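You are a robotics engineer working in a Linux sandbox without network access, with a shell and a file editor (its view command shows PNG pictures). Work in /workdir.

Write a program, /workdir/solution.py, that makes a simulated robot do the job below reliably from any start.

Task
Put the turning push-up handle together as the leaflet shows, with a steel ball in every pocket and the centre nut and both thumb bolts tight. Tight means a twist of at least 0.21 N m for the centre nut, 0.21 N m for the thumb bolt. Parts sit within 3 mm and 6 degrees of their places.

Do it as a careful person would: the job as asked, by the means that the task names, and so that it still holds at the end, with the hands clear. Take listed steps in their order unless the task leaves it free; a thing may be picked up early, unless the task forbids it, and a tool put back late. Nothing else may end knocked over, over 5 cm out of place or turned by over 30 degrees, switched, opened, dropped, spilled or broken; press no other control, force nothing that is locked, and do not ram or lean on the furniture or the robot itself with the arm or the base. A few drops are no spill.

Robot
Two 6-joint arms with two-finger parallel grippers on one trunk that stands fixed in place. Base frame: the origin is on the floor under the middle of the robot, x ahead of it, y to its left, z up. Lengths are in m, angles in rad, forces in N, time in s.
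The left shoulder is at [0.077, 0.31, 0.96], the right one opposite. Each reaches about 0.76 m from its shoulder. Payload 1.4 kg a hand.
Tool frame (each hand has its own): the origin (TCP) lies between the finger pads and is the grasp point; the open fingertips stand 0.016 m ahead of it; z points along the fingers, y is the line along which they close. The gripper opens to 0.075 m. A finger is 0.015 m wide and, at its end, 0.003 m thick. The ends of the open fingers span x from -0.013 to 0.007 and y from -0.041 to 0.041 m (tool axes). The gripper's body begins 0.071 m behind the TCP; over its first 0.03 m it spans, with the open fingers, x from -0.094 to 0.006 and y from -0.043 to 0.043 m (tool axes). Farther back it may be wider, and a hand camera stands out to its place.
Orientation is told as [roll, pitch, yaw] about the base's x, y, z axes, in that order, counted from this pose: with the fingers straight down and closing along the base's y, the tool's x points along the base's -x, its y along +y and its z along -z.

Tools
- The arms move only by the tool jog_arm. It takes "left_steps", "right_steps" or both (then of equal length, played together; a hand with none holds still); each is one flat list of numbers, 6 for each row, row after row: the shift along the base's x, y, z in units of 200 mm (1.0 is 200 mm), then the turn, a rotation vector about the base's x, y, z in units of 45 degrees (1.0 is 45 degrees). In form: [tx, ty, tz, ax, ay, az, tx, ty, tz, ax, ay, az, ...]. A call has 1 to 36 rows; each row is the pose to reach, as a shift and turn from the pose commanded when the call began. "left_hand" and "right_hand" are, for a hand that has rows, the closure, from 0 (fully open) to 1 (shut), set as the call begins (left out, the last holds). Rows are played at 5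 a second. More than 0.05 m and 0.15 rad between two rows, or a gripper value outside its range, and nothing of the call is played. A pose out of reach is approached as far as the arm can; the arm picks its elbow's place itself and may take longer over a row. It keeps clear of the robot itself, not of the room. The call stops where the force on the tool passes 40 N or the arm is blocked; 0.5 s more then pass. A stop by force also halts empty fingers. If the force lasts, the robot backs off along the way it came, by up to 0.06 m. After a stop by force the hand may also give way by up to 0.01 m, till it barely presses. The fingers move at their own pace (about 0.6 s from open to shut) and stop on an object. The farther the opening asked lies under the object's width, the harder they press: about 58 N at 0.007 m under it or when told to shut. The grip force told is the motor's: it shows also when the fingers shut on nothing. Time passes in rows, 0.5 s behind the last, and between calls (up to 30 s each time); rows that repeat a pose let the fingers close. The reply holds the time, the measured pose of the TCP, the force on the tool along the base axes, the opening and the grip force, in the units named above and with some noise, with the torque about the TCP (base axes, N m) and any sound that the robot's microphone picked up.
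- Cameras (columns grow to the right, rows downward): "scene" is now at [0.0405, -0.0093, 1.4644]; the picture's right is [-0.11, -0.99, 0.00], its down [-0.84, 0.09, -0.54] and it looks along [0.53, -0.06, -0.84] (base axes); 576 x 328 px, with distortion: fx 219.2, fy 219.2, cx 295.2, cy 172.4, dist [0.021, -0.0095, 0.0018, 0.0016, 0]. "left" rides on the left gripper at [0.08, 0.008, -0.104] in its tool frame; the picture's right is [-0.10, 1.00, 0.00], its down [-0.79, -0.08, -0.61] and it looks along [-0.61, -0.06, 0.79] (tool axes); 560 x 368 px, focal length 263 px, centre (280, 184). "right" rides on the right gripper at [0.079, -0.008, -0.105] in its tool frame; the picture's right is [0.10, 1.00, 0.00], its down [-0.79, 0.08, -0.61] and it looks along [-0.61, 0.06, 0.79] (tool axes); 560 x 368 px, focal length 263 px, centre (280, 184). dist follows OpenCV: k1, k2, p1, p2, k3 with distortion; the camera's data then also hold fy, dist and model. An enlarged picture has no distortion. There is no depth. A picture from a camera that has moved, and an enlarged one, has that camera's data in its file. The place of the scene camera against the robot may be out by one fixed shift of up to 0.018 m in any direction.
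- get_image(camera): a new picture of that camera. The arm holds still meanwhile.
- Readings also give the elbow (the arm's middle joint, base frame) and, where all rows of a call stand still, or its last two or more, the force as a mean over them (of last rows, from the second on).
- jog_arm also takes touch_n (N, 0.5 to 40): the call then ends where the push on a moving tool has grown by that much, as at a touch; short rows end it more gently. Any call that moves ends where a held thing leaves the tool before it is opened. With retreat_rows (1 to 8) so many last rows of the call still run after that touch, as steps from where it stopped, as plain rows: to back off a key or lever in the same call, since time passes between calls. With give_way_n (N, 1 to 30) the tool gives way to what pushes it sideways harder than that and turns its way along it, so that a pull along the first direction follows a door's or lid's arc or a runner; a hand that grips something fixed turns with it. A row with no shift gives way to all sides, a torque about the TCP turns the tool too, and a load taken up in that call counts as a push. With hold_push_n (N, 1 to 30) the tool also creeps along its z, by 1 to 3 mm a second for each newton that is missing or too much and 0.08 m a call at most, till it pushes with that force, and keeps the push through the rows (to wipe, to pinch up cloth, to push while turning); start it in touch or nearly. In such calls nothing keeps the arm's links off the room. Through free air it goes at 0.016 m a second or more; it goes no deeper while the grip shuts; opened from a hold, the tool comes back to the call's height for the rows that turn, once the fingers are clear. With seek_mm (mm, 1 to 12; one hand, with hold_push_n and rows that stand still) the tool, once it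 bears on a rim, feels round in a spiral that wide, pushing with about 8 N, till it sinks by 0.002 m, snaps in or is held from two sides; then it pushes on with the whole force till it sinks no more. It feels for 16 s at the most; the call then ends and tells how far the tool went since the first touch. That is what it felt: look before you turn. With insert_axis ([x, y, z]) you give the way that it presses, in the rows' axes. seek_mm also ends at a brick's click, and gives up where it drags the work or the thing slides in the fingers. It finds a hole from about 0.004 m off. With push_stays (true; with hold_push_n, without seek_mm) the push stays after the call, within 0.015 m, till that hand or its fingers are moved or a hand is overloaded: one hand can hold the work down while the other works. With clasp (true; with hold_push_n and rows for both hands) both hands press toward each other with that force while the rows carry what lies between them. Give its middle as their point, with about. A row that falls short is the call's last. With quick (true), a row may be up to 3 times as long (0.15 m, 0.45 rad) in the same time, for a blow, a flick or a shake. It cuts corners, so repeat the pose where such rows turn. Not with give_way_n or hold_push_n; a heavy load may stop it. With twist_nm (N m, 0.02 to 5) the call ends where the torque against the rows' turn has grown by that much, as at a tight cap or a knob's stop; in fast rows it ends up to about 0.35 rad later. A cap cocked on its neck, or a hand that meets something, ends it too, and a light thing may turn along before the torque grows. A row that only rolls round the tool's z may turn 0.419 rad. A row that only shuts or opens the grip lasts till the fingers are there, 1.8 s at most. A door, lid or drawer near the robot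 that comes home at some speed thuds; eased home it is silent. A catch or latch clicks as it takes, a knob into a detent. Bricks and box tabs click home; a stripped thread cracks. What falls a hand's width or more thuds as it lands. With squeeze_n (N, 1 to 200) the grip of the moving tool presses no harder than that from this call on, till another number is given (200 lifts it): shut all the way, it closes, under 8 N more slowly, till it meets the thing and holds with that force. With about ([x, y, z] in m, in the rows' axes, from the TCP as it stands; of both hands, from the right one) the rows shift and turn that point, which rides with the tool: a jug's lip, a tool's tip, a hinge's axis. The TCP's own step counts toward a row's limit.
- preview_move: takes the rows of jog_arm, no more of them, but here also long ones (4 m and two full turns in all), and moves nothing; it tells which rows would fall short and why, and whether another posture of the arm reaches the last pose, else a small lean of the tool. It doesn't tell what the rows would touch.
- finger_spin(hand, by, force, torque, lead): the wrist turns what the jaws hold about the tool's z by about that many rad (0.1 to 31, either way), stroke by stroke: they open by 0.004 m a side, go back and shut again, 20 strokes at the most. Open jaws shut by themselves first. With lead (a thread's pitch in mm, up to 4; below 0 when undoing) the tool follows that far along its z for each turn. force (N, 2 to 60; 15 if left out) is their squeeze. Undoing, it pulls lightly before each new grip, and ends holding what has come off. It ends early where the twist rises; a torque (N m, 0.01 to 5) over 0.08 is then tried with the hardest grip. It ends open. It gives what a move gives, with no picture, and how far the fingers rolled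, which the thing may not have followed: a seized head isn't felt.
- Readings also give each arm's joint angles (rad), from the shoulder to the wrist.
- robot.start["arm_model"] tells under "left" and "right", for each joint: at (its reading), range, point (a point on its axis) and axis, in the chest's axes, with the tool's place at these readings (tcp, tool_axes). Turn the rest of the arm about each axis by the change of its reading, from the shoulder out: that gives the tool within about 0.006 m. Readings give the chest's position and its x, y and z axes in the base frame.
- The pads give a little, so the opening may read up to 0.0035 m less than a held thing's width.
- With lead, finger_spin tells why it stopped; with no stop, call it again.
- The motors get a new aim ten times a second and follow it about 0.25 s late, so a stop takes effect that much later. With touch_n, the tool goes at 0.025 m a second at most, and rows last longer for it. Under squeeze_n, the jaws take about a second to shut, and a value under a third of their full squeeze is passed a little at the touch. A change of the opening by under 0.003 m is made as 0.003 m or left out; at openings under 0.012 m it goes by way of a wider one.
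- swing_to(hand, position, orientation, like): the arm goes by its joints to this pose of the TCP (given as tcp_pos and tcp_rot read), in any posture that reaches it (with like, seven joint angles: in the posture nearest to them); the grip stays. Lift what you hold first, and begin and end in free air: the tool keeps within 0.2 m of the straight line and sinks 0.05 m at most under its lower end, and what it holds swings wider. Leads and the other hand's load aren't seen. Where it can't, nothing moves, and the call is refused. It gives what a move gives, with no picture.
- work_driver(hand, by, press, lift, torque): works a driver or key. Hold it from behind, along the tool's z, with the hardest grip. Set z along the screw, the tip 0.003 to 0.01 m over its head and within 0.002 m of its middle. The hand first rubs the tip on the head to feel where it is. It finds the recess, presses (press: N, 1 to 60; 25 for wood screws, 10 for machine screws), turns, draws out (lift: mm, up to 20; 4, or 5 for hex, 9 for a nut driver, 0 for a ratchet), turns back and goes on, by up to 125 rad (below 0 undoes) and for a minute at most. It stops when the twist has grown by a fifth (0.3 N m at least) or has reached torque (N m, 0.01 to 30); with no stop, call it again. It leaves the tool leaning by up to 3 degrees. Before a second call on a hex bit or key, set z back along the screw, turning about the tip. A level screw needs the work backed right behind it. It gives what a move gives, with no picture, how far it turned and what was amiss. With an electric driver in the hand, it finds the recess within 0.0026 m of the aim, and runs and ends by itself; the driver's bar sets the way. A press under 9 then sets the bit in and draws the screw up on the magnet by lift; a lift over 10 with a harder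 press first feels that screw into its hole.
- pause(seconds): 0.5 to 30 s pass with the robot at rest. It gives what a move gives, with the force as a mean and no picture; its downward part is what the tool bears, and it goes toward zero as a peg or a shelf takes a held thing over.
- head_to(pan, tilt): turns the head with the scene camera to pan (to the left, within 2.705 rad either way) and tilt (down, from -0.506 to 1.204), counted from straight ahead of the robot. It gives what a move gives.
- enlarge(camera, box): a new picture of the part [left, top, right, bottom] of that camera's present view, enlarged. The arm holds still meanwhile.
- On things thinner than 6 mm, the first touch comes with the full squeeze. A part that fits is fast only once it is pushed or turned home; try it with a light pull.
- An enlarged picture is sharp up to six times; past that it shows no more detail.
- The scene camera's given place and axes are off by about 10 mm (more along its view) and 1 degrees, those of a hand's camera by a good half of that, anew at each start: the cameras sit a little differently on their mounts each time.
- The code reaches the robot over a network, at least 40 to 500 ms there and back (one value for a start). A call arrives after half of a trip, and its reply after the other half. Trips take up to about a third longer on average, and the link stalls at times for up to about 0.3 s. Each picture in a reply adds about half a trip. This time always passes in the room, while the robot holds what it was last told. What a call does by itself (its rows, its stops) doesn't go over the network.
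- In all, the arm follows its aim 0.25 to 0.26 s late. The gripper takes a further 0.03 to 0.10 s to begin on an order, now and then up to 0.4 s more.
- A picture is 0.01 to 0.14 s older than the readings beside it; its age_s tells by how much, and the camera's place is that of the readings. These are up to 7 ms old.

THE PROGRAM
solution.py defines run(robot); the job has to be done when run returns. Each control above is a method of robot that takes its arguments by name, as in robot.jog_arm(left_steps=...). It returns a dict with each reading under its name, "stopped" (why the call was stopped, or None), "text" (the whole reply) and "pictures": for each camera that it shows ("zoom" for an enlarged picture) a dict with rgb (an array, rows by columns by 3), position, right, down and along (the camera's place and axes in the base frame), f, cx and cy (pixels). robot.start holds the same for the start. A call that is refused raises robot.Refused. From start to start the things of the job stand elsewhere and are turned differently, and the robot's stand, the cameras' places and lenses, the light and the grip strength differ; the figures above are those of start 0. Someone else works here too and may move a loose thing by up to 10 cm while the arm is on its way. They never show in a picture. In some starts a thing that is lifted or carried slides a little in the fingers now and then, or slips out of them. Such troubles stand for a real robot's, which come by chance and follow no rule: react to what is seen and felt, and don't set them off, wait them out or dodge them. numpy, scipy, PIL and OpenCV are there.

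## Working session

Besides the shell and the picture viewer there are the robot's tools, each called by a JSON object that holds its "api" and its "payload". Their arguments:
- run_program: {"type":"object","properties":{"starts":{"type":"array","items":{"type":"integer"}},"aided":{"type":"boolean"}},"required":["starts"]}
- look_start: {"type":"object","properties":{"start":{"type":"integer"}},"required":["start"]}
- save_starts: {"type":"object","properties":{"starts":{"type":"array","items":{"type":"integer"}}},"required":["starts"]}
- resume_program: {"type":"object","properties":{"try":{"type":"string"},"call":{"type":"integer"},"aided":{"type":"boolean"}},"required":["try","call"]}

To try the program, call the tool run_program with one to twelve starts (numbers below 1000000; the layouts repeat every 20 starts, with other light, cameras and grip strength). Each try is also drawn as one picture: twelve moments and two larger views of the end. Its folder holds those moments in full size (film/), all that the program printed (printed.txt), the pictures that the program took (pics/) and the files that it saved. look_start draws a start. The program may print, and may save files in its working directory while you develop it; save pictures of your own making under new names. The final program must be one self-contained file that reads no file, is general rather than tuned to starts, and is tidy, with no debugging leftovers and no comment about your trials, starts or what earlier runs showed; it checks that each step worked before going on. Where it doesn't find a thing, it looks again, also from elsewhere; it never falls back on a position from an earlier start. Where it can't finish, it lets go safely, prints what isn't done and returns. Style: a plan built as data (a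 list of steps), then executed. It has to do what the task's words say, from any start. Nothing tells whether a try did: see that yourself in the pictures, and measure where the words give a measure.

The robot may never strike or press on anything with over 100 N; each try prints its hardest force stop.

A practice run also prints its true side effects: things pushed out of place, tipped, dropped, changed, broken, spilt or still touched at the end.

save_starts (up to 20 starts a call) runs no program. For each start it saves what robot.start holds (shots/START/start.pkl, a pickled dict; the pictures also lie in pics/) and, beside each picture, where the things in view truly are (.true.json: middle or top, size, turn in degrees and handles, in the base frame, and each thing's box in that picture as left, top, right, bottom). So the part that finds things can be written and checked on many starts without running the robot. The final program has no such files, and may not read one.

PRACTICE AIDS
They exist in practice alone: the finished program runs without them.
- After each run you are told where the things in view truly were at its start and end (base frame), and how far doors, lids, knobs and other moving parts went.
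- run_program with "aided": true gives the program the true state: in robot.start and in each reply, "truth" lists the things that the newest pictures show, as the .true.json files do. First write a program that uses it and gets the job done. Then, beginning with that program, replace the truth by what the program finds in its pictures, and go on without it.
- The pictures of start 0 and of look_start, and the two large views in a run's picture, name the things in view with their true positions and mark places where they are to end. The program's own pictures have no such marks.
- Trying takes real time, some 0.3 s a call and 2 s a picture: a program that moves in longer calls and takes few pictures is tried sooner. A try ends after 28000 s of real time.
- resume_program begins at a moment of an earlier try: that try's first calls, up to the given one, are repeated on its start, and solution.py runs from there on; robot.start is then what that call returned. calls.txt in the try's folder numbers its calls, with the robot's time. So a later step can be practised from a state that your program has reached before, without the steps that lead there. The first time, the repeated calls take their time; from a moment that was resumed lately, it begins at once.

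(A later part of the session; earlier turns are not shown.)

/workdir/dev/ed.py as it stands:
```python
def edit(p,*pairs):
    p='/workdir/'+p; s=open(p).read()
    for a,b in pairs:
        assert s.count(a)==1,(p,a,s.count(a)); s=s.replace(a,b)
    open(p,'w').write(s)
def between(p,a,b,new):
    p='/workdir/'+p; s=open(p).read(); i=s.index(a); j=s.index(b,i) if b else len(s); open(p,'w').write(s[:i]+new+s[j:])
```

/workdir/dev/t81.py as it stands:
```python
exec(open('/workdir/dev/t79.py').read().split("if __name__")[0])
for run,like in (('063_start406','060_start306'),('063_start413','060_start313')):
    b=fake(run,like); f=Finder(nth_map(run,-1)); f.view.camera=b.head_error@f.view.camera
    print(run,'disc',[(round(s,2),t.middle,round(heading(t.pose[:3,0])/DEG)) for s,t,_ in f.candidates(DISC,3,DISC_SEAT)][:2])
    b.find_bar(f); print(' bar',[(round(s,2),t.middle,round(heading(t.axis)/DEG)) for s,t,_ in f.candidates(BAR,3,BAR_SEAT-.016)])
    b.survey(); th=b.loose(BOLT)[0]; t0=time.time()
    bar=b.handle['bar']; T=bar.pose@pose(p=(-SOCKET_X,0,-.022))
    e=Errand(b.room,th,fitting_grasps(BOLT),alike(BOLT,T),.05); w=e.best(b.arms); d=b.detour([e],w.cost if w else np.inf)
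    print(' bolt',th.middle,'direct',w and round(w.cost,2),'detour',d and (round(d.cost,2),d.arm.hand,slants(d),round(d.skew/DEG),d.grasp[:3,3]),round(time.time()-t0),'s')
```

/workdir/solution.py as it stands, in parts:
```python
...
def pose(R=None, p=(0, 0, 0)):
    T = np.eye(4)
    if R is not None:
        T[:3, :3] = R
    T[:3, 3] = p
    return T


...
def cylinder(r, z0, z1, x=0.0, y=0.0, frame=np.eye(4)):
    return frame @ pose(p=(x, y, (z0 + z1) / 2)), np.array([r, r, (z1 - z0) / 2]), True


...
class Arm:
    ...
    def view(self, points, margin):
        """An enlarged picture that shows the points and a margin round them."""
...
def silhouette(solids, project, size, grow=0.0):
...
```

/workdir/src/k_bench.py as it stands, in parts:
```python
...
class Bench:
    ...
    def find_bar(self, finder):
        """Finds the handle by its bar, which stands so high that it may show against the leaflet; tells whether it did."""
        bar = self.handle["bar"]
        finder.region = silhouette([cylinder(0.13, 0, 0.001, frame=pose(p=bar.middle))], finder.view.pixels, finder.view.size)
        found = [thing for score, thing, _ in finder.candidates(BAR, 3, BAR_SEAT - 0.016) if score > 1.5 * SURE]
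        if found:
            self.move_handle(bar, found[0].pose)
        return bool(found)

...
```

```bash
cd /workdir; python - <<'E'
exec(open('/workdir/dev/ed.py').read())
edit('src/k_bench.py',("""        finder.region = silhouette([cylinder(0.13, 0, 0.001, frame=pose(p=bar.middle))], finder.view.pixels, finder.view.size)
""","""        around = cylinder(0.13, 0, 0.001, frame=pose(p=bar.middle))
        finder.region = silhouette([around], finder.view.pixels, finder.view.size)
"""))
E
python dev/build.py /workdir/solution.py | tail -1; cp solution.py snap/solution_064.py; rm -rf snap/final3; cp -r src snap/final3; timeout 200 python dev/t81.py 2>&1 | tail -3; python -m py_compile solution.py
```

```text
2649 lines; over 125: 0
063_start413 disc [(0.53, array([0.525, 0.051, 0.778]), 164), (0.12, array([0.527, 0.015, 0.778]), 23)]
 bar [(0.41, array([0.529, 0.051, 0.848]), 167), (0.22, array([0.505, 0.056, 0.848]), 170), (0.15, array([0.414, 0.029, 0.848]), 99)]
 bolt [ 0.671 -0.118  0.749] direct None detour (5.22, 'right', [41, 31], 0, array([-0.018, -0.01 ,  0.083])) 1 s
```

{"api": "run_program", "payload": {"starts": [502,507,511,512,515,516,517,519,506,513]}}

```text
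start 502: the program ran to its end; ended at 3100 s after 1362 calls; force stops 0; side effects: none; picture: runs/064_start502/film.png
truly, at the start (base frame, m): handle base middle [0.455, 0.057, 0.767], turned -74.0 degrees; steel ball middle [0.469, 0.503, 0.748], turned -82.0 degrees; steel ball middle [0.352, 0.233, 0.748], turned 127.0 degrees; steel ball middle [0.594, 0.238, 0.748], turned 42.0 degrees; steel ball middle [0.399, 0.18, 0.748], turned 175.0 degrees; steel ball middle [0.566, 0.352, 0.748], turned -86.0 degrees; steel ball middle [0.525, 0.212, 0.748], turned -28.0 degrees; bronze bush middle [0.584, 0.081, 0.753], turned 44.0 degrees; turning disc middle [0.43, -0.138, 0.753], turned -87.0 degrees; grip bar middle [0.575, -0.171, 0.756], turned 105.0 degrees; upright middle [0.469, 0.439, 0.77], turned -94.0 degrees; upright middle [0.439, 0.398, 0.77], turned -174.0 degrees; centre nut middle [0.528, 0.255, 0.748], turned 0.0 degrees; thumb bolt middle [0.487, -0.33, 0.749], turned -100.0 degrees; thumb bolt middle [0.721, -0.067, 0.749], turned -22.0 degrees; leaflet middle [0.718, 0.246, 0.882], turned -90.0 degrees
truly, at the end (base frame, m): handle base middle [0.474, 0.026, 0.767], turned -82.0 degrees; steel ball middle [0.426, 0.046, 0.76], turned -125.0 degrees; steel ball middle [0.515, 0.058, 0.76], turned -2.0 degrees; steel ball middle [0.521, 0.006, 0.76], turned 6.0 degrees; steel ball middle [0.467, 0.078, 0.76], turned 127.0 degrees; steel ball middle [0.432, -0.005, 0.76], turned -114.0 degrees; turning disc middle [0.473, 0.025, 0.781], turned -174.0 degrees; grip bar middle [0.473, 0.024, 0.848], turned 6.0 degrees; upright middle [0.418, 0.018, 0.815], turned 179.0 degrees; upright middle [0.527, 0.031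, 0.815], turned 76.0 degrees; centre nut middle [0.474, 0.026, 0.786], turned -113.0 degrees; thumb bolt middle [0.418, 0.019, 0.826], turned 175.0 degrees; thumb bolt middle [0.528, 0.031, 0.826], turned -109.0 degrees; yellow plug middle [0.405, -0.511, 0.747], turned 1.0 degrees; green plug middle [0.477, -0.541, 0.747], turned 1.0 degrees
calibrate the arms: the base was moved meanwhile
bring far parts nearer: the fingers missed the bolt
put the first bolt in: the left arm didn't get through a move (stopped in row 5 (left hand): the held thing left the tool; the commanded pose is now the measured one)
The handle is put together.

start 507: the program ran to its end; ended at 2105 s after 1168 calls; force stops 0; side effects: none; picture: runs/064_start507/film.png
truly, at the start (base frame, m): handle base middle [0.416, 0.116, 0.767], turned -86.0 degrees; steel ball middle [0.432, 0.268, 0.748], turned -80.0 degrees; steel ball middle [0.333, 0.275, 0.756], turned -145.0 degrees; steel ball middle [0.35, 0.437, 0.748], turned 130.0 degrees; steel ball middle [0.28, 0.045, 0.748], turned -142.0 degrees; steel ball middle [0.433, 0.388, 0.748], turned 173.0 degrees; steel ball middle [0.479, 0.318, 0.748], turned 116.0 degrees; bronze bush middle [0.281, 0.178, 0.753], turned -100.0 degrees; turning disc middle [0.331, -0.091, 0.753], turned -89.0 degrees; grip bar middle [0.596, -0.149, 0.756], turned -38.0 degrees; upright middle [0.472, 0.36, 0.77], turned 69.0 degrees; upright middle [0.474, 0.267, 0.77], turned -37.0 degrees; centre nut middle [0.416, 0.487, 0.748], turned -71.0 degrees; thumb bolt middle [0.568, -0.265, 0.749], turned -49.0 degrees; thumb bolt middle [0.316, -0.257, 0.749], turned -85.0 degrees; leaflet middle [0.604, 0.265, 0.882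], turned -90.0 degrees
truly, at the end (base frame, m): handle base middle [0.417, 0.118, 0.767], turned -90.0 degrees; steel ball middle [0.461, 0.091, 0.76], turned -89.0 degrees; steel ball middle [0.371, 0.093, 0.76], turned 177.0 degrees; steel ball middle [0.463, 0.143, 0.76], turned 75.0 degrees; steel ball middle [0.373, 0.145, 0.76], turned 63.0 degrees; steel ball middle [0.416, 0.066, 0.76], turned 167.0 degrees; bronze bush middle [0.417, 0.118, 0.765], turned -95.0 degrees; turning disc middle [0.417, 0.119, 0.781], turned -2.0 degrees; grip bar middle [0.416, 0.119, 0.848], turned -1.0 degrees; upright middle [0.362, 0.121, 0.815], turned -25.0 degrees; upright middle [0.472, 0.117, 0.815], turned -11.0 degrees; centre nut middle [0.417, 0.118, 0.786], turned -164.0 degrees; thumb bolt middle [0.362, 0.121, 0.826], turned 110.0 degrees; thumb bolt middle [0.472, 0.117, 0.826], turned 61.0 degrees; yellow plug middle [0.305, -0.461, 0.747], turned 1.0 degrees; green plug middle [0.377, -0.491, 0.747], turned 1.0 degrees
put a ball into pocket 2: the ball can't be made out in the fingers
The handle is put together.

start 511: the program ran to its end; ended at 2594 s after 1384 calls; force stops 0; side effects: none; picture: runs/064_start511/film.png
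truly, at the start (base frame, m): handle base middle [0.531, 0.071, 0.767], turned 133.0 degrees; steel ball middle [0.495, 0.379, 0.748], turned 57.0 degrees; steel ball middle [0.404, 0.277, 0.748], turned -160.0 degrees; steel ball middle [0.558, 0.295, 0.748], turned 1.0 degrees; steel ball middle [0.498, 0.243, 0.756], turned -152.0 degrees; bronze bush middle [0.557, 0.393, 0.753], turned 150.0 degrees; turning disc middle [0.484, -0.193, 0.753], turned 76.0 degrees; grip bar middle [0.745, -0.218, 0.756], turned 38.0 degrees; upright middle [0.462, 0.43, 0.77], turned -117.0 degrees; upright middle [0.402, 0.4, 0.77], turned 50.0 degrees; centre nut middle [0.589, 0.341, 0.748], turned -129.0 degrees; thumb bolt middle [0.48, -0.345, 0.749], turned -52.0 degrees; thumb bolt middle [0.593, -0.339, 0.749], turned -136.0 degrees; pencil middle [0.47, 0.8, 0.964], turned -100.0 degrees
truly, at the end (base frame, m): handle base middle [0.53, 0.072, 0.767], turned 131.0 degrees; steel ball middle [0.548, 0.121, 0.76], turned -85.0 degrees; steel ball middle [0.495, 0.112, 0.76], turned -122.0 degrees; bronze bush middle [0.53, 0.073, 0.765], turned 112.0 degrees; turning disc middle [0.53, 0.074, 0.781], turned 124.0 degrees; grip bar middle [0.532, 0.074, 0.848], turned -56.0 degrees; upright middle [0.562, 0.028, 0.815], turned 147.0 degrees; upright middle [0.501, 0.12, 0.815], turned -75.0 degrees; centre nut middle [0.53, 0.072, 0.786], turned -165.0 degrees; thumb bolt middle [0.5, 0.119, 0.826], turned 58.0 degrees; thumb bolt middle [0.561, 0.028, 0.826], turned 17.0 degrees; yellow plug middle [0.455, -0.511, 0.747], turned 1.0 degrees; green plug middle [0.527, -0.541, 0.747], turned 1.0 degrees; pencil middle [0.47, 0.8, 0.964], turned -100.0 degrees
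tighten the second bolt: the left arm didn't get through a move (stopped in row 3 (left hand): the arm was blocked; the commanded pose is now the measured one)
The handle is put together.

start 512: the program ran to its end; ended at 2266 s after 1241 calls; force stops 0; side effects: none; picture: runs/064_start512/film.png
truly, at the start (base frame, m): handle base middle [0.454, -0.061, 0.767], turned -90.0 degrees; steel ball middle [0.317, 0.249, 0.748], turned -94.0 degrees; steel ball middle [0.512, 0.239, 0.748], turned 46.0 degrees; steel ball middle [0.348, 0.2, 0.748], turned 169.0 degrees; steel ball middle [0.375, 0.276, 0.748], turned -38.0 degrees; steel ball middle [0.308, -0.042, 0.748], turned 82.0 degrees; bronze bush middle [0.421, 0.294, 0.753], turned 73.0 degrees; turning disc middle [0.443, -0.234, 0.753], turned -89.0 degrees; grip bar middle [0.451, -0.372, 0.756], turned 174.0 degrees; upright middle [0.443, 0.165, 0.77], turned 130.0 degrees; upright middle [0.459, 0.076, 0.77], turned -23.0 degrees; centre nut middle [0.324, 0.019, 0.748], turned -47.0 degrees; thumb bolt middle [0.651, -0.241, 0.749], turned -61.0 degrees; thumb bolt middle [0.371, -0.441, 0.749], turned -49.0 degrees; pencil middle [0.37, 0.65, 0.964], turned -100.0 degrees; top accessory chest drawer middle [0.415, 0.77, 0.863], slid to 0.0 (shut 0.0, open 0.375)
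truly, at the end (base frame, m): handle base middle [0.453, -0.06, 0.767], turned -94.0 degrees; steel ball middle [0.457, -0.008, 0.76], turned -20.0 degrees; steel ball middle [0.405, -0.082, 0.76], turned -122.0 degrees; steel ball middle [0.411, -0.03, 0.76], turned -13.0 degrees; bronze bush middle [0.453, -0.059, 0.765], turned 25.0 degrees; turning disc middle [0.453, -0.06, 0.781], turned -159.0 degrees; grip bar middle [0.453, -0.06, 0.848], turned -160.0 degrees; upright middle [0.401, -0.08, 0.815], turned 92.0 degrees; upright middle [0.503, -0.041, 0.815], turned -41.0 degrees; centre nut middle [0.453, -0.06, 0.786], turned -60.0 degrees; thumb bolt middle [0.401, -0.08, 0.826], turned 110.0 degrees; thumb bolt middle [0.504, -0.04, 0.826], turned -139.0 degrees; pencil middle [0.37, 0.65, 0.964], turned -100.0 degrees; yellow plug middle [0.355, -0.661, 0.747], turned 1.0 degrees; top accessory chest drawer middle [0.415, 0.77, 0.863], slid to 0.0 (shut 0.0, open 0.375); green plug middle [0.427, -0.691, 0.747], turned 1.0 degrees
truly, parts that move: top accessory chest drawer slides from 0 (shut) to 375 (open) mm: 0 at the start, 0 to 0 on the way, 0 at the end
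put a ball into pocket 6: the ball isn't where it was seen
The handle is put together.

start 515: the program ran to its end; ended at 2756 s after 1318 calls; force stops 0; side effects: none; picture: runs/064_start515/film.png
truly, at the start (base frame, m): handle base middle [0.495, 0.04, 0.767], turned 110.0 degrees; steel ball middle [0.56, 0.323, 0.748], turned 122.0 degrees; steel ball middle [0.472, 0.51, 0.748], turned 116.0 degrees; steel ball middle [0.51, 0.251, 0.748], turned -4.0 degrees; steel ball middle [0.535, 0.202, 0.748], turned 92.0 degrees; steel ball middle [0.564, 0.245, 0.748], turned 29.0 degrees; steel ball middle [0.392, 0.371, 0.748], turned -113.0 degrees; bronze bush middle [0.378, 0.179, 0.753], turned -42.0 degrees; turning disc middle [0.422, -0.161, 0.753], turned -179.0 degrees; grip bar middle [0.702, -0.014, 0.756], turned -168.0 degrees; upright middle [0.518, 0.399, 0.77], turned 178.0 degrees; upright middle [0.574, 0.442, 0.77], turned 10.0 degrees; centre nut middle [0.419, 0.462, 0.748], turned -149.0 degrees; thumb bolt middle [0.534, -0.217, 0.749], turned 139.0 degrees; thumb bolt middle [0.696, -0.291, 0.749], turned -23.0 degrees; yellow plug middle [0.405, -0.511, 0.747], turned 1.0 degrees
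truly, at the end (base frame, m): handle base middle [0.494, 0.041, 0.767], turned 112.0 degrees; steel ball middle [0.461, 0.0, 0.76], turned 83.0 degrees; steel ball middle [0.545, 0.032, 0.76], turned -13.0 degrees; steel ball middle [0.476, 0.09, 0.76], turned 3.0 degrees; steel ball middle [0.443, 0.048, 0.76], turned -179.0 degrees; steel ball middle [0.512, -0.008, 0.76], turned 4.0 degrees; steel ball middle [0.528, 0.081, 0.76], turned -46.0 degrees; bronze bush middle [0.494, 0.041, 0.765], turned 53.0 degrees; turning disc middle [0.494, 0.042, 0.781], turned -19.0 degrees; grip bar middle [0.493, 0.042, 0.848], turned 163.0 degrees; upright middle [0.442, 0.058, 0.815], turned 96.0 degrees; upright middle [0.546, 0.025, 0.815], turned -47.0 degrees; centre nut middle [0.494, 0.041, 0.786], turned -121.0 degrees; thumb bolt middle [0.546, 0.024, 0.826], turned 52.0 degrees; thumb bolt middle [0.442, 0.059, 0.826], turned 76.0 degrees; yellow plug middle [0.405, -0.511, 0.747], turned 1.0 degrees
The handle is put together.

start 516: the program ran to its end; ended at 2593 s after 1264 calls; force stops 0; side effects: none; picture: runs/064_start516/film.png
truly, at the start (base frame, m): handle base middle [0.471, -0.042, 0.767], turned -7.0 degrees; steel ball middle [0.359, 0.374, 0.748], turned -29.0 degrees; steel ball middle [0.456, 0.392, 0.748], turned 18.0 degrees; steel ball middle [0.349, -0.009, 0.748], turned -17.0 degrees; steel ball middle [0.509, 0.277, 0.748], turned -162.0 degrees; steel ball middle [0.366, 0.111, 0.748], turned -143.0 degrees; bronze bush middle [0.547, 0.174, 0.753], turned -21.0 degrees; turning disc middle [0.424, -0.267, 0.753], turned -80.0 degrees; grip bar middle [0.707, -0.309, 0.756], turned -118.0 degrees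; upright middle [0.585, 0.131, 0.77], turned -24.0 degrees; upright middle [0.353, 0.224, 0.77], turned -130.0 degrees; centre nut middle [0.458, 0.292, 0.748], turned 108.0 degrees; thumb bolt middle [0.543, -0.442, 0.752], turned 70.0 degrees; thumb bolt middle [0.521, -0.236, 0.753], turned -128.0 degrees; pencil middle [0.42, 0.7, 0.964], turned -100.0 degrees; top accessory chest drawer middle [0.465, 0.82, 0.863], slid to 0.0 (shut 0.0, open 0.375)
truly, at the end (base frame, m): handle base middle [0.466, -0.042, 0.767], turned -13.0 degrees; steel ball middle [0.416, -0.029, 0.76], turned 167.0 degrees; steel ball middle [0.43, -0.079, 0.76], turned -57.0 degrees; steel ball middle [0.452, 0.009, 0.76], turned 106.0 degrees; turning disc middle [0.466, -0.041, 0.781], turned 3.0 degrees; grip bar middle [0.466, -0.042, 0.848], turned 4.0 degrees; upright middle [0.411, -0.045, 0.815], turned 72.0 degrees; thumb bolt middle [0.411, -0.044, 0.826], turned 101.0 degrees; thumb bolt middle [0.521, -0.037, 0.826], turned 86.0 degrees; pencil middle [0.42, 0.7, 0.964], turned -100.0 degrees; yellow plug middle [0.405, -0.611, 0.747], turned 1.0 degrees; green plug middle [0.477, -0.641, 0.747], turned 1.0 degrees
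truly, parts that move: top accessory chest drawer slides from 0 (shut) to 375 (open) mm: 0 at the start, 0 to 0 on the way, 0 at the end
The handle is put together.

start 517: the program ran to its end; ended at 2553 s after 1275 calls; force stops 0; side effects: none; picture: runs/064_start517/film.png
truly, at the start (base frame, m): handle base middle [0.462, -0.063, 0.767], turned -87.0 degrees; steel ball middle [0.478, 0.127, 0.748], turned 115.0 degrees; steel ball middle [0.474, 0.062, 0.748], turned -159.0 degrees; steel ball middle [0.527, 0.149, 0.748], turned 7.0 degrees; steel ball middle [0.386, 0.064, 0.756], turned -36.0 degrees; steel ball middle [0.331, -0.251, 0.748], turned 59.0 degrees; steel ball middle [0.388, 0.229, 0.748], turned 122.0 degrees; bronze bush middle [0.305, -0.103, 0.753], turned -6.0 degrees; turning disc middle [0.45, -0.266, 0.753], turned -3.0 degrees; grip bar middle [0.395, -0.436, 0.756], turned -61.0 degrees; upright middle [0.328, 0.254, 0.77], turned -131.0 degrees; upright middle [0.453, 0.265, 0.77], turned 100.0 degrees; centre nut middle [0.523, 0.317, 0.748], turned -56.0 degrees; thumb bolt middle [0.622, -0.425, 0.749], turned -27.0 degrees; thumb bolt middle [0.671, -0.319, 0.749], turned -16.0 degrees; pencil middle [0.37, 0.65, 0.964], turned -100.0 degrees
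truly, at the end (base frame, m): handle base middle [0.46, -0.058, 0.767], turned -95.0 degrees; steel ball middle [0.418, -0.027, 0.76], turned 20.0 degrees; steel ball middle [0.412, -0.079, 0.76], turned 154.0 degrees; steel ball middle [0.501, -0.089, 0.76], turned -24.0 degrees; steel ball middle [0.454, -0.11, 0.76], turned -21.0 degrees; steel ball middle [0.465, -0.006, 0.76], turned -13.0 degrees; turning disc middle [0.46, -0.058, 0.781], turned -9.0 degrees; grip bar middle [0.46, -0.059, 0.848], turned -9.0 degrees; upright middle [0.406, -0.05, 0.815], turned 60.0 degrees; upright middle [0.514, -0.066, 0.815], turned 52.0 degrees; centre nut middle [0.46, -0.058, 0.786], turned -132.0 degrees; thumb bolt middle [0.514, -0.066, 0.826], turned -144.0 degrees; thumb bolt middle [0.405, -0.049, 0.826], turned 79.0 degrees; pencil middle [0.37, 0.65, 0.964], turned -100.0 degrees; yellow plug middle [0.355, -0.661, 0.747], turned 1.0 degrees; top accessory chest drawer middle [0.415, 0.77, 0.863], slid to 0.0 (shut 0.0, open 0.375)
truly, parts that move: top accessory chest drawer slides from 0 (shut) to 375 (open) mm: 0 at the start, 0 to 0 on the way, 0 at the end
The handle is put together.

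start 519: the program ran to its end; ended at 2767 s after 1287 calls; force stops 0; side effects: none; picture: runs/064_start519/film.png
truly, at the start (base frame, m): handle base middle [0.48, 0.075, 0.767], turned -90.0 degrees; steel ball middle [0.434, 0.436, 0.748], turned -57.0 degrees; steel ball middle [0.452, -0.092, 0.748], turned -82.0 degrees; steel ball middle [0.498, 0.193, 0.748], turned -39.0 degrees; steel ball middle [0.338, 0.033, 0.748], turned -104.0 degrees; steel ball middle [0.53, 0.379, 0.748], turned -58.0 degrees; bronze bush middle [0.624, -0.066, 0.753], turned -108.0 degrees; turning disc middle [0.387, -0.225, 0.753], turned 5.0 degrees; grip bar middle [0.66, -0.289, 0.756], turned -61.0 degrees; upright middle [0.366, 0.142, 0.77], turned 173.0 degrees; upright middle [0.354, 0.374, 0.77], turned 26.0 degrees; centre nut middle [0.315, 0.101, 0.748], turned -127.0 degrees; thumb bolt middle [0.665, -0.147, 0.749], turned 5.0 degrees; thumb bolt middle [0.532, -0.328, 0.749], turned 141.0 degrees; yellow plug middle [0.355, -0.511, 0.747], turned 1.0 degrees; green plug middle [0.427, -0.541, 0.747], turned 1.0 degrees
truly, at the end (base frame, m): handle base middle [0.479, 0.08, 0.767], turned -100.0 degrees; steel ball middle [0.528, 0.097, 0.76], turned 139.0 degrees; steel ball middle [0.468, 0.029, 0.76], turned -134.0 degrees; steel ball middle [0.489, 0.131, 0.76], turned -50.0 degrees; steel ball middle [0.439, 0.115, 0.76], turned -96.0 degrees; steel ball middle [0.429, 0.063, 0.76], turned 178.0 degrees; bronze bush middle [0.478, 0.08, 0.765], turned -88.0 degrees; turning disc middle [0.478, 0.079, 0.781], turned -22.0 degrees; grip bar middle [0.478, 0.08, 0.848], turned -22.0 degrees; upright middle [0.528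, 0.059, 0.815], turned 154.0 degrees; upright middle [0.426, 0.1, 0.815], turned -33.0 degrees; centre nut middle [0.479, 0.08, 0.786], turned 177.0 degrees; thumb bolt middle [0.426, 0.1, 0.826], turned -140.0 degrees; thumb bolt middle [0.529, 0.059, 0.826], turned 154.0 degrees; yellow plug middle [0.355, -0.511, 0.747], turned 1.0 degrees; green plug middle [0.427, -0.541, 0.747], turned 1.0 degrees
The handle is put together.

start 506: the program ran to its end; ended at 3053 s after 1617 calls; force stops 0; side effects: none; picture: runs/064_start506/film.png
truly, at the start (base frame, m): handle base middle [0.495, -0.081, 0.767], turned -95.0 degrees; steel ball middle [0.35, -0.048, 0.748], turned -103.0 degrees; steel ball middle [0.555, 0.044, 0.748], turned -72.0 degrees; steel ball middle [0.422, -0.235, 0.748], turned -154.0 degrees; steel ball middle [0.468, -0.195, 0.748], turned 164.0 degrees; steel ball middle [0.555, 0.097, 0.748], turned 20.0 degrees; bronze bush middle [0.356, 0.08, 0.753], turned 154.0 degrees; turning disc middle [0.424, -0.45, 0.753], turned 61.0 degrees; grip bar middle [0.69, -0.385, 0.756], turned 31.0 degrees; upright middle [0.508, 0.068, 0.77], turned -164.0 degrees; upright middle [0.43, 0.302, 0.77], turned -71.0 degrees; centre nut middle [0.563, 0.182, 0.748], turned -37.0 degrees; thumb bolt middle [0.69, -0.505, 0.749], turned 1.0 degrees; thumb bolt middle [0.529, -0.252, 0.749], turned -53.0 degrees; pencil middle [0.42, 0.65, 0.964], turned -100.0 degrees; yellow plug middle [0.405, -0.661, 0.747], turned 1.0 degrees
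truly, at the end (base frame, m): handle base middle [0.487, -0.076, 0.767], turned -108.0 degrees; steel ball middle [0.521, -0.116, 0.76], turned 175.0 degrees; steel ball middle [0.47, -0.125, 0.76], turned -149.0 degrees; bronze bush middle [0.487, -0.076, 0.765], turned 141.0 degrees; turning disc middle [0.487, -0.076, 0.781], turned 1.0 degrees; grip bar middle [0.487, -0.076, 0.848], turned 1.0 degrees; upright middle [0.541, -0.075, 0.815], turned 161.0 degrees; upright middle [0.432, -0.077, 0.815], turned -142.0 degrees; centre nut middle [0.487, -0.076, 0.786], turned -73.0 degrees; thumb bolt middle [0.432, -0.077, 0.826], turned -85.0 degrees; thumb bolt middle [0.542, -0.075, 0.826], turned 75.0 degrees; pencil middle [0.42, 0.65, 0.964], turned -100.0 degrees; yellow plug middle [0.405, -0.661, 0.747], turned 1.0 degrees
truly, parts that move: top accessory chest drawer slides from 0 (shut) to 375 (open) mm: 0 at the start, 0 to 0 on the way, 0 at the end
put a ball into pocket 4: the ball isn't where it was seen
The handle is put together.

start 513: the program ran to its end; ended at 2753 s after 1337 calls; force stops 0; side effects: none; picture: runs/064_start513/film.png
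truly, at the start (base frame, m): handle base middle [0.474, 0.041, 0.767], turned 19.0 degrees; steel ball middle [0.468, 0.314, 0.748], turned -121.0 degrees; steel ball middle [0.46, 0.371, 0.748], turned 77.0 degrees; steel ball middle [0.506, 0.237, 0.748], turned -15.0 degrees; steel ball middle [0.569, 0.17, 0.748], turned 68.0 degrees; steel ball middle [0.562, 0.219, 0.748], turned -160.0 degrees; steel ball middle [0.334, -0.016, 0.748], turned -69.0 degrees; bronze bush middle [0.54, 0.33, 0.753], turned 102.0 degrees; turning disc middle [0.472, -0.199, 0.753], turned -104.0 degrees; grip bar middle [0.686, -0.276, 0.756], turned -115.0 degrees; upright middle [0.38, 0.362, 0.77], turned -134.0 degrees; upright middle [0.548, 0.286, 0.77], turned -138.0 degrees; centre nut middle [0.454, 0.444, 0.748], turned -41.0 degrees; thumb bolt middle [0.649, -0.14, 0.756], turned -67.0 degrees; thumb bolt middle [0.437, -0.357, 0.749], turned -113.0 degrees; yellow plug middle [0.405, -0.561, 0.747], turned 1.0 degrees
truly, at the end (base frame, m): handle base middle [0.473, 0.044, 0.767], turned 16.0 degrees; steel ball middle [0.487, 0.094, 0.76], turned 139.0 degrees; steel ball middle [0.523, 0.056, 0.76], turned 145.0 degrees; steel ball middle [0.422, 0.031, 0.76], turned 0.0 degrees; steel ball middle [0.509, 0.006, 0.76], turned 36.0 degrees; steel ball middle [0.459, -0.006, 0.76], turned 152.0 degrees; steel ball middle [0.436, 0.081, 0.76], turned -65.0 degrees; bronze bush middle [0.473, 0.044, 0.765], turned -108.0 degrees; turning disc middle [0.473, 0.045, 0.781], turned -29.0 degrees; grip bar middle [0.472, 0.044, 0.848], turned -29.0 degrees; upright middle [0.425, 0.071, 0.815], turned 112.0 degrees; upright middle [0.521, 0.017, 0.815], turned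 174.0 degrees; centre nut middle [0.473, 0.044, 0.786], turned -112.0 degrees; thumb bolt middle [0.522, 0.018, 0.826], turned 132.0 degrees; thumb bolt middle [0.425, 0.071, 0.826], turned -104.0 degrees; yellow plug middle [0.405, -0.561, 0.747], turned 1.0 degrees
put the second bolt in: the fingers missed the bolt
The handle is put together.
```

```bash
cd /workdir; cmp solution.py snap/solution_064.py && echo same; for s in 502 507 511 512 515 516 517 519 506 513; do echo "== $s"; cat runs/064_start$s/printed.txt | cut -c1-220; done; ls runs/064_start511 runs/064_start511/film
```

```text
same
== 502
calibrate the arms: the base was moved meanwhile
bring far parts nearer: the fingers missed the bolt
put the first bolt in: the left arm didn't get through a move (stopped in row 5 (left hand): the held thing left the tool; the commanded pose is now the measured one)
The handle is put together.
== 507
put a ball into pocket 2: the ball can't be made out in the fingers
The handle is put together.
== 511
tighten the second bolt: the left arm didn't get through a move (stopped in row 3 (left hand): the arm was blocked; the commanded pose is now the measured one)
The handle is put together.
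== 512
put a ball into pocket 6: the ball isn't where it was seen
The handle is put together.
== 515
The handle is put together.
== 516
The handle is put together.
== 517
The handle is put together.
== 519
The handle is put together.
== 506
put a ball into pocket 4: the ball isn't where it was seen
The handle is put together.
== 513
put the second bolt in: the fingers missed the bolt
The handle is put together.
runs/064_start511:
calls.txt
film
film.png
pics
printed.txt
solution.py

runs/064_start511/film:
00_0s.png
01_62s.png
02_122s.png
03_266s.png
04_412s.png
05_633s.png
06_876s.png
07_1082s.png
08_1341s.png
09_1839s.png
10_2262s.png
11_2594s.png
```

View /workdir/runs/064_start511/film.png

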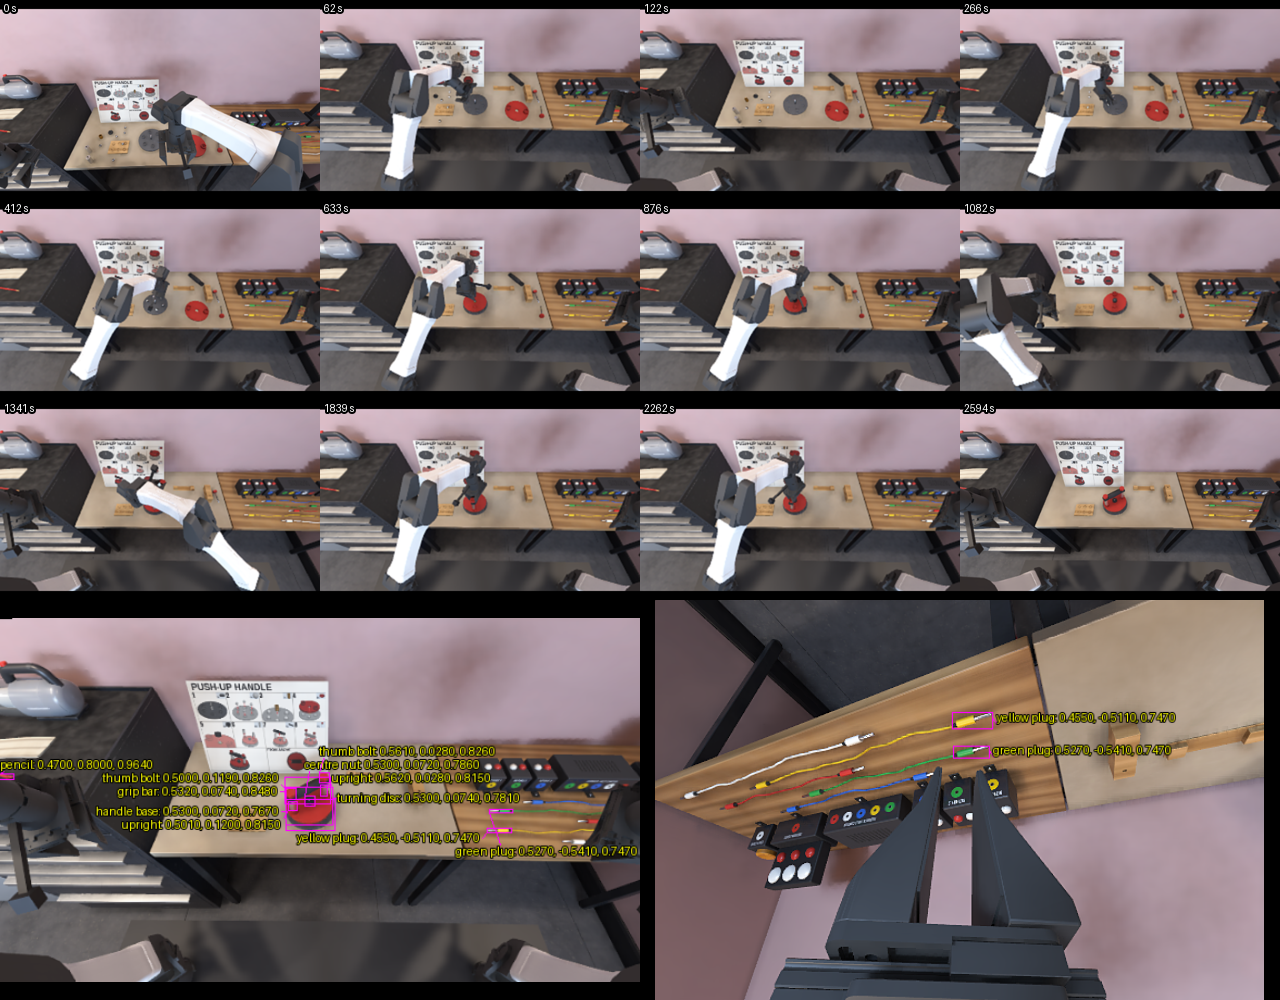

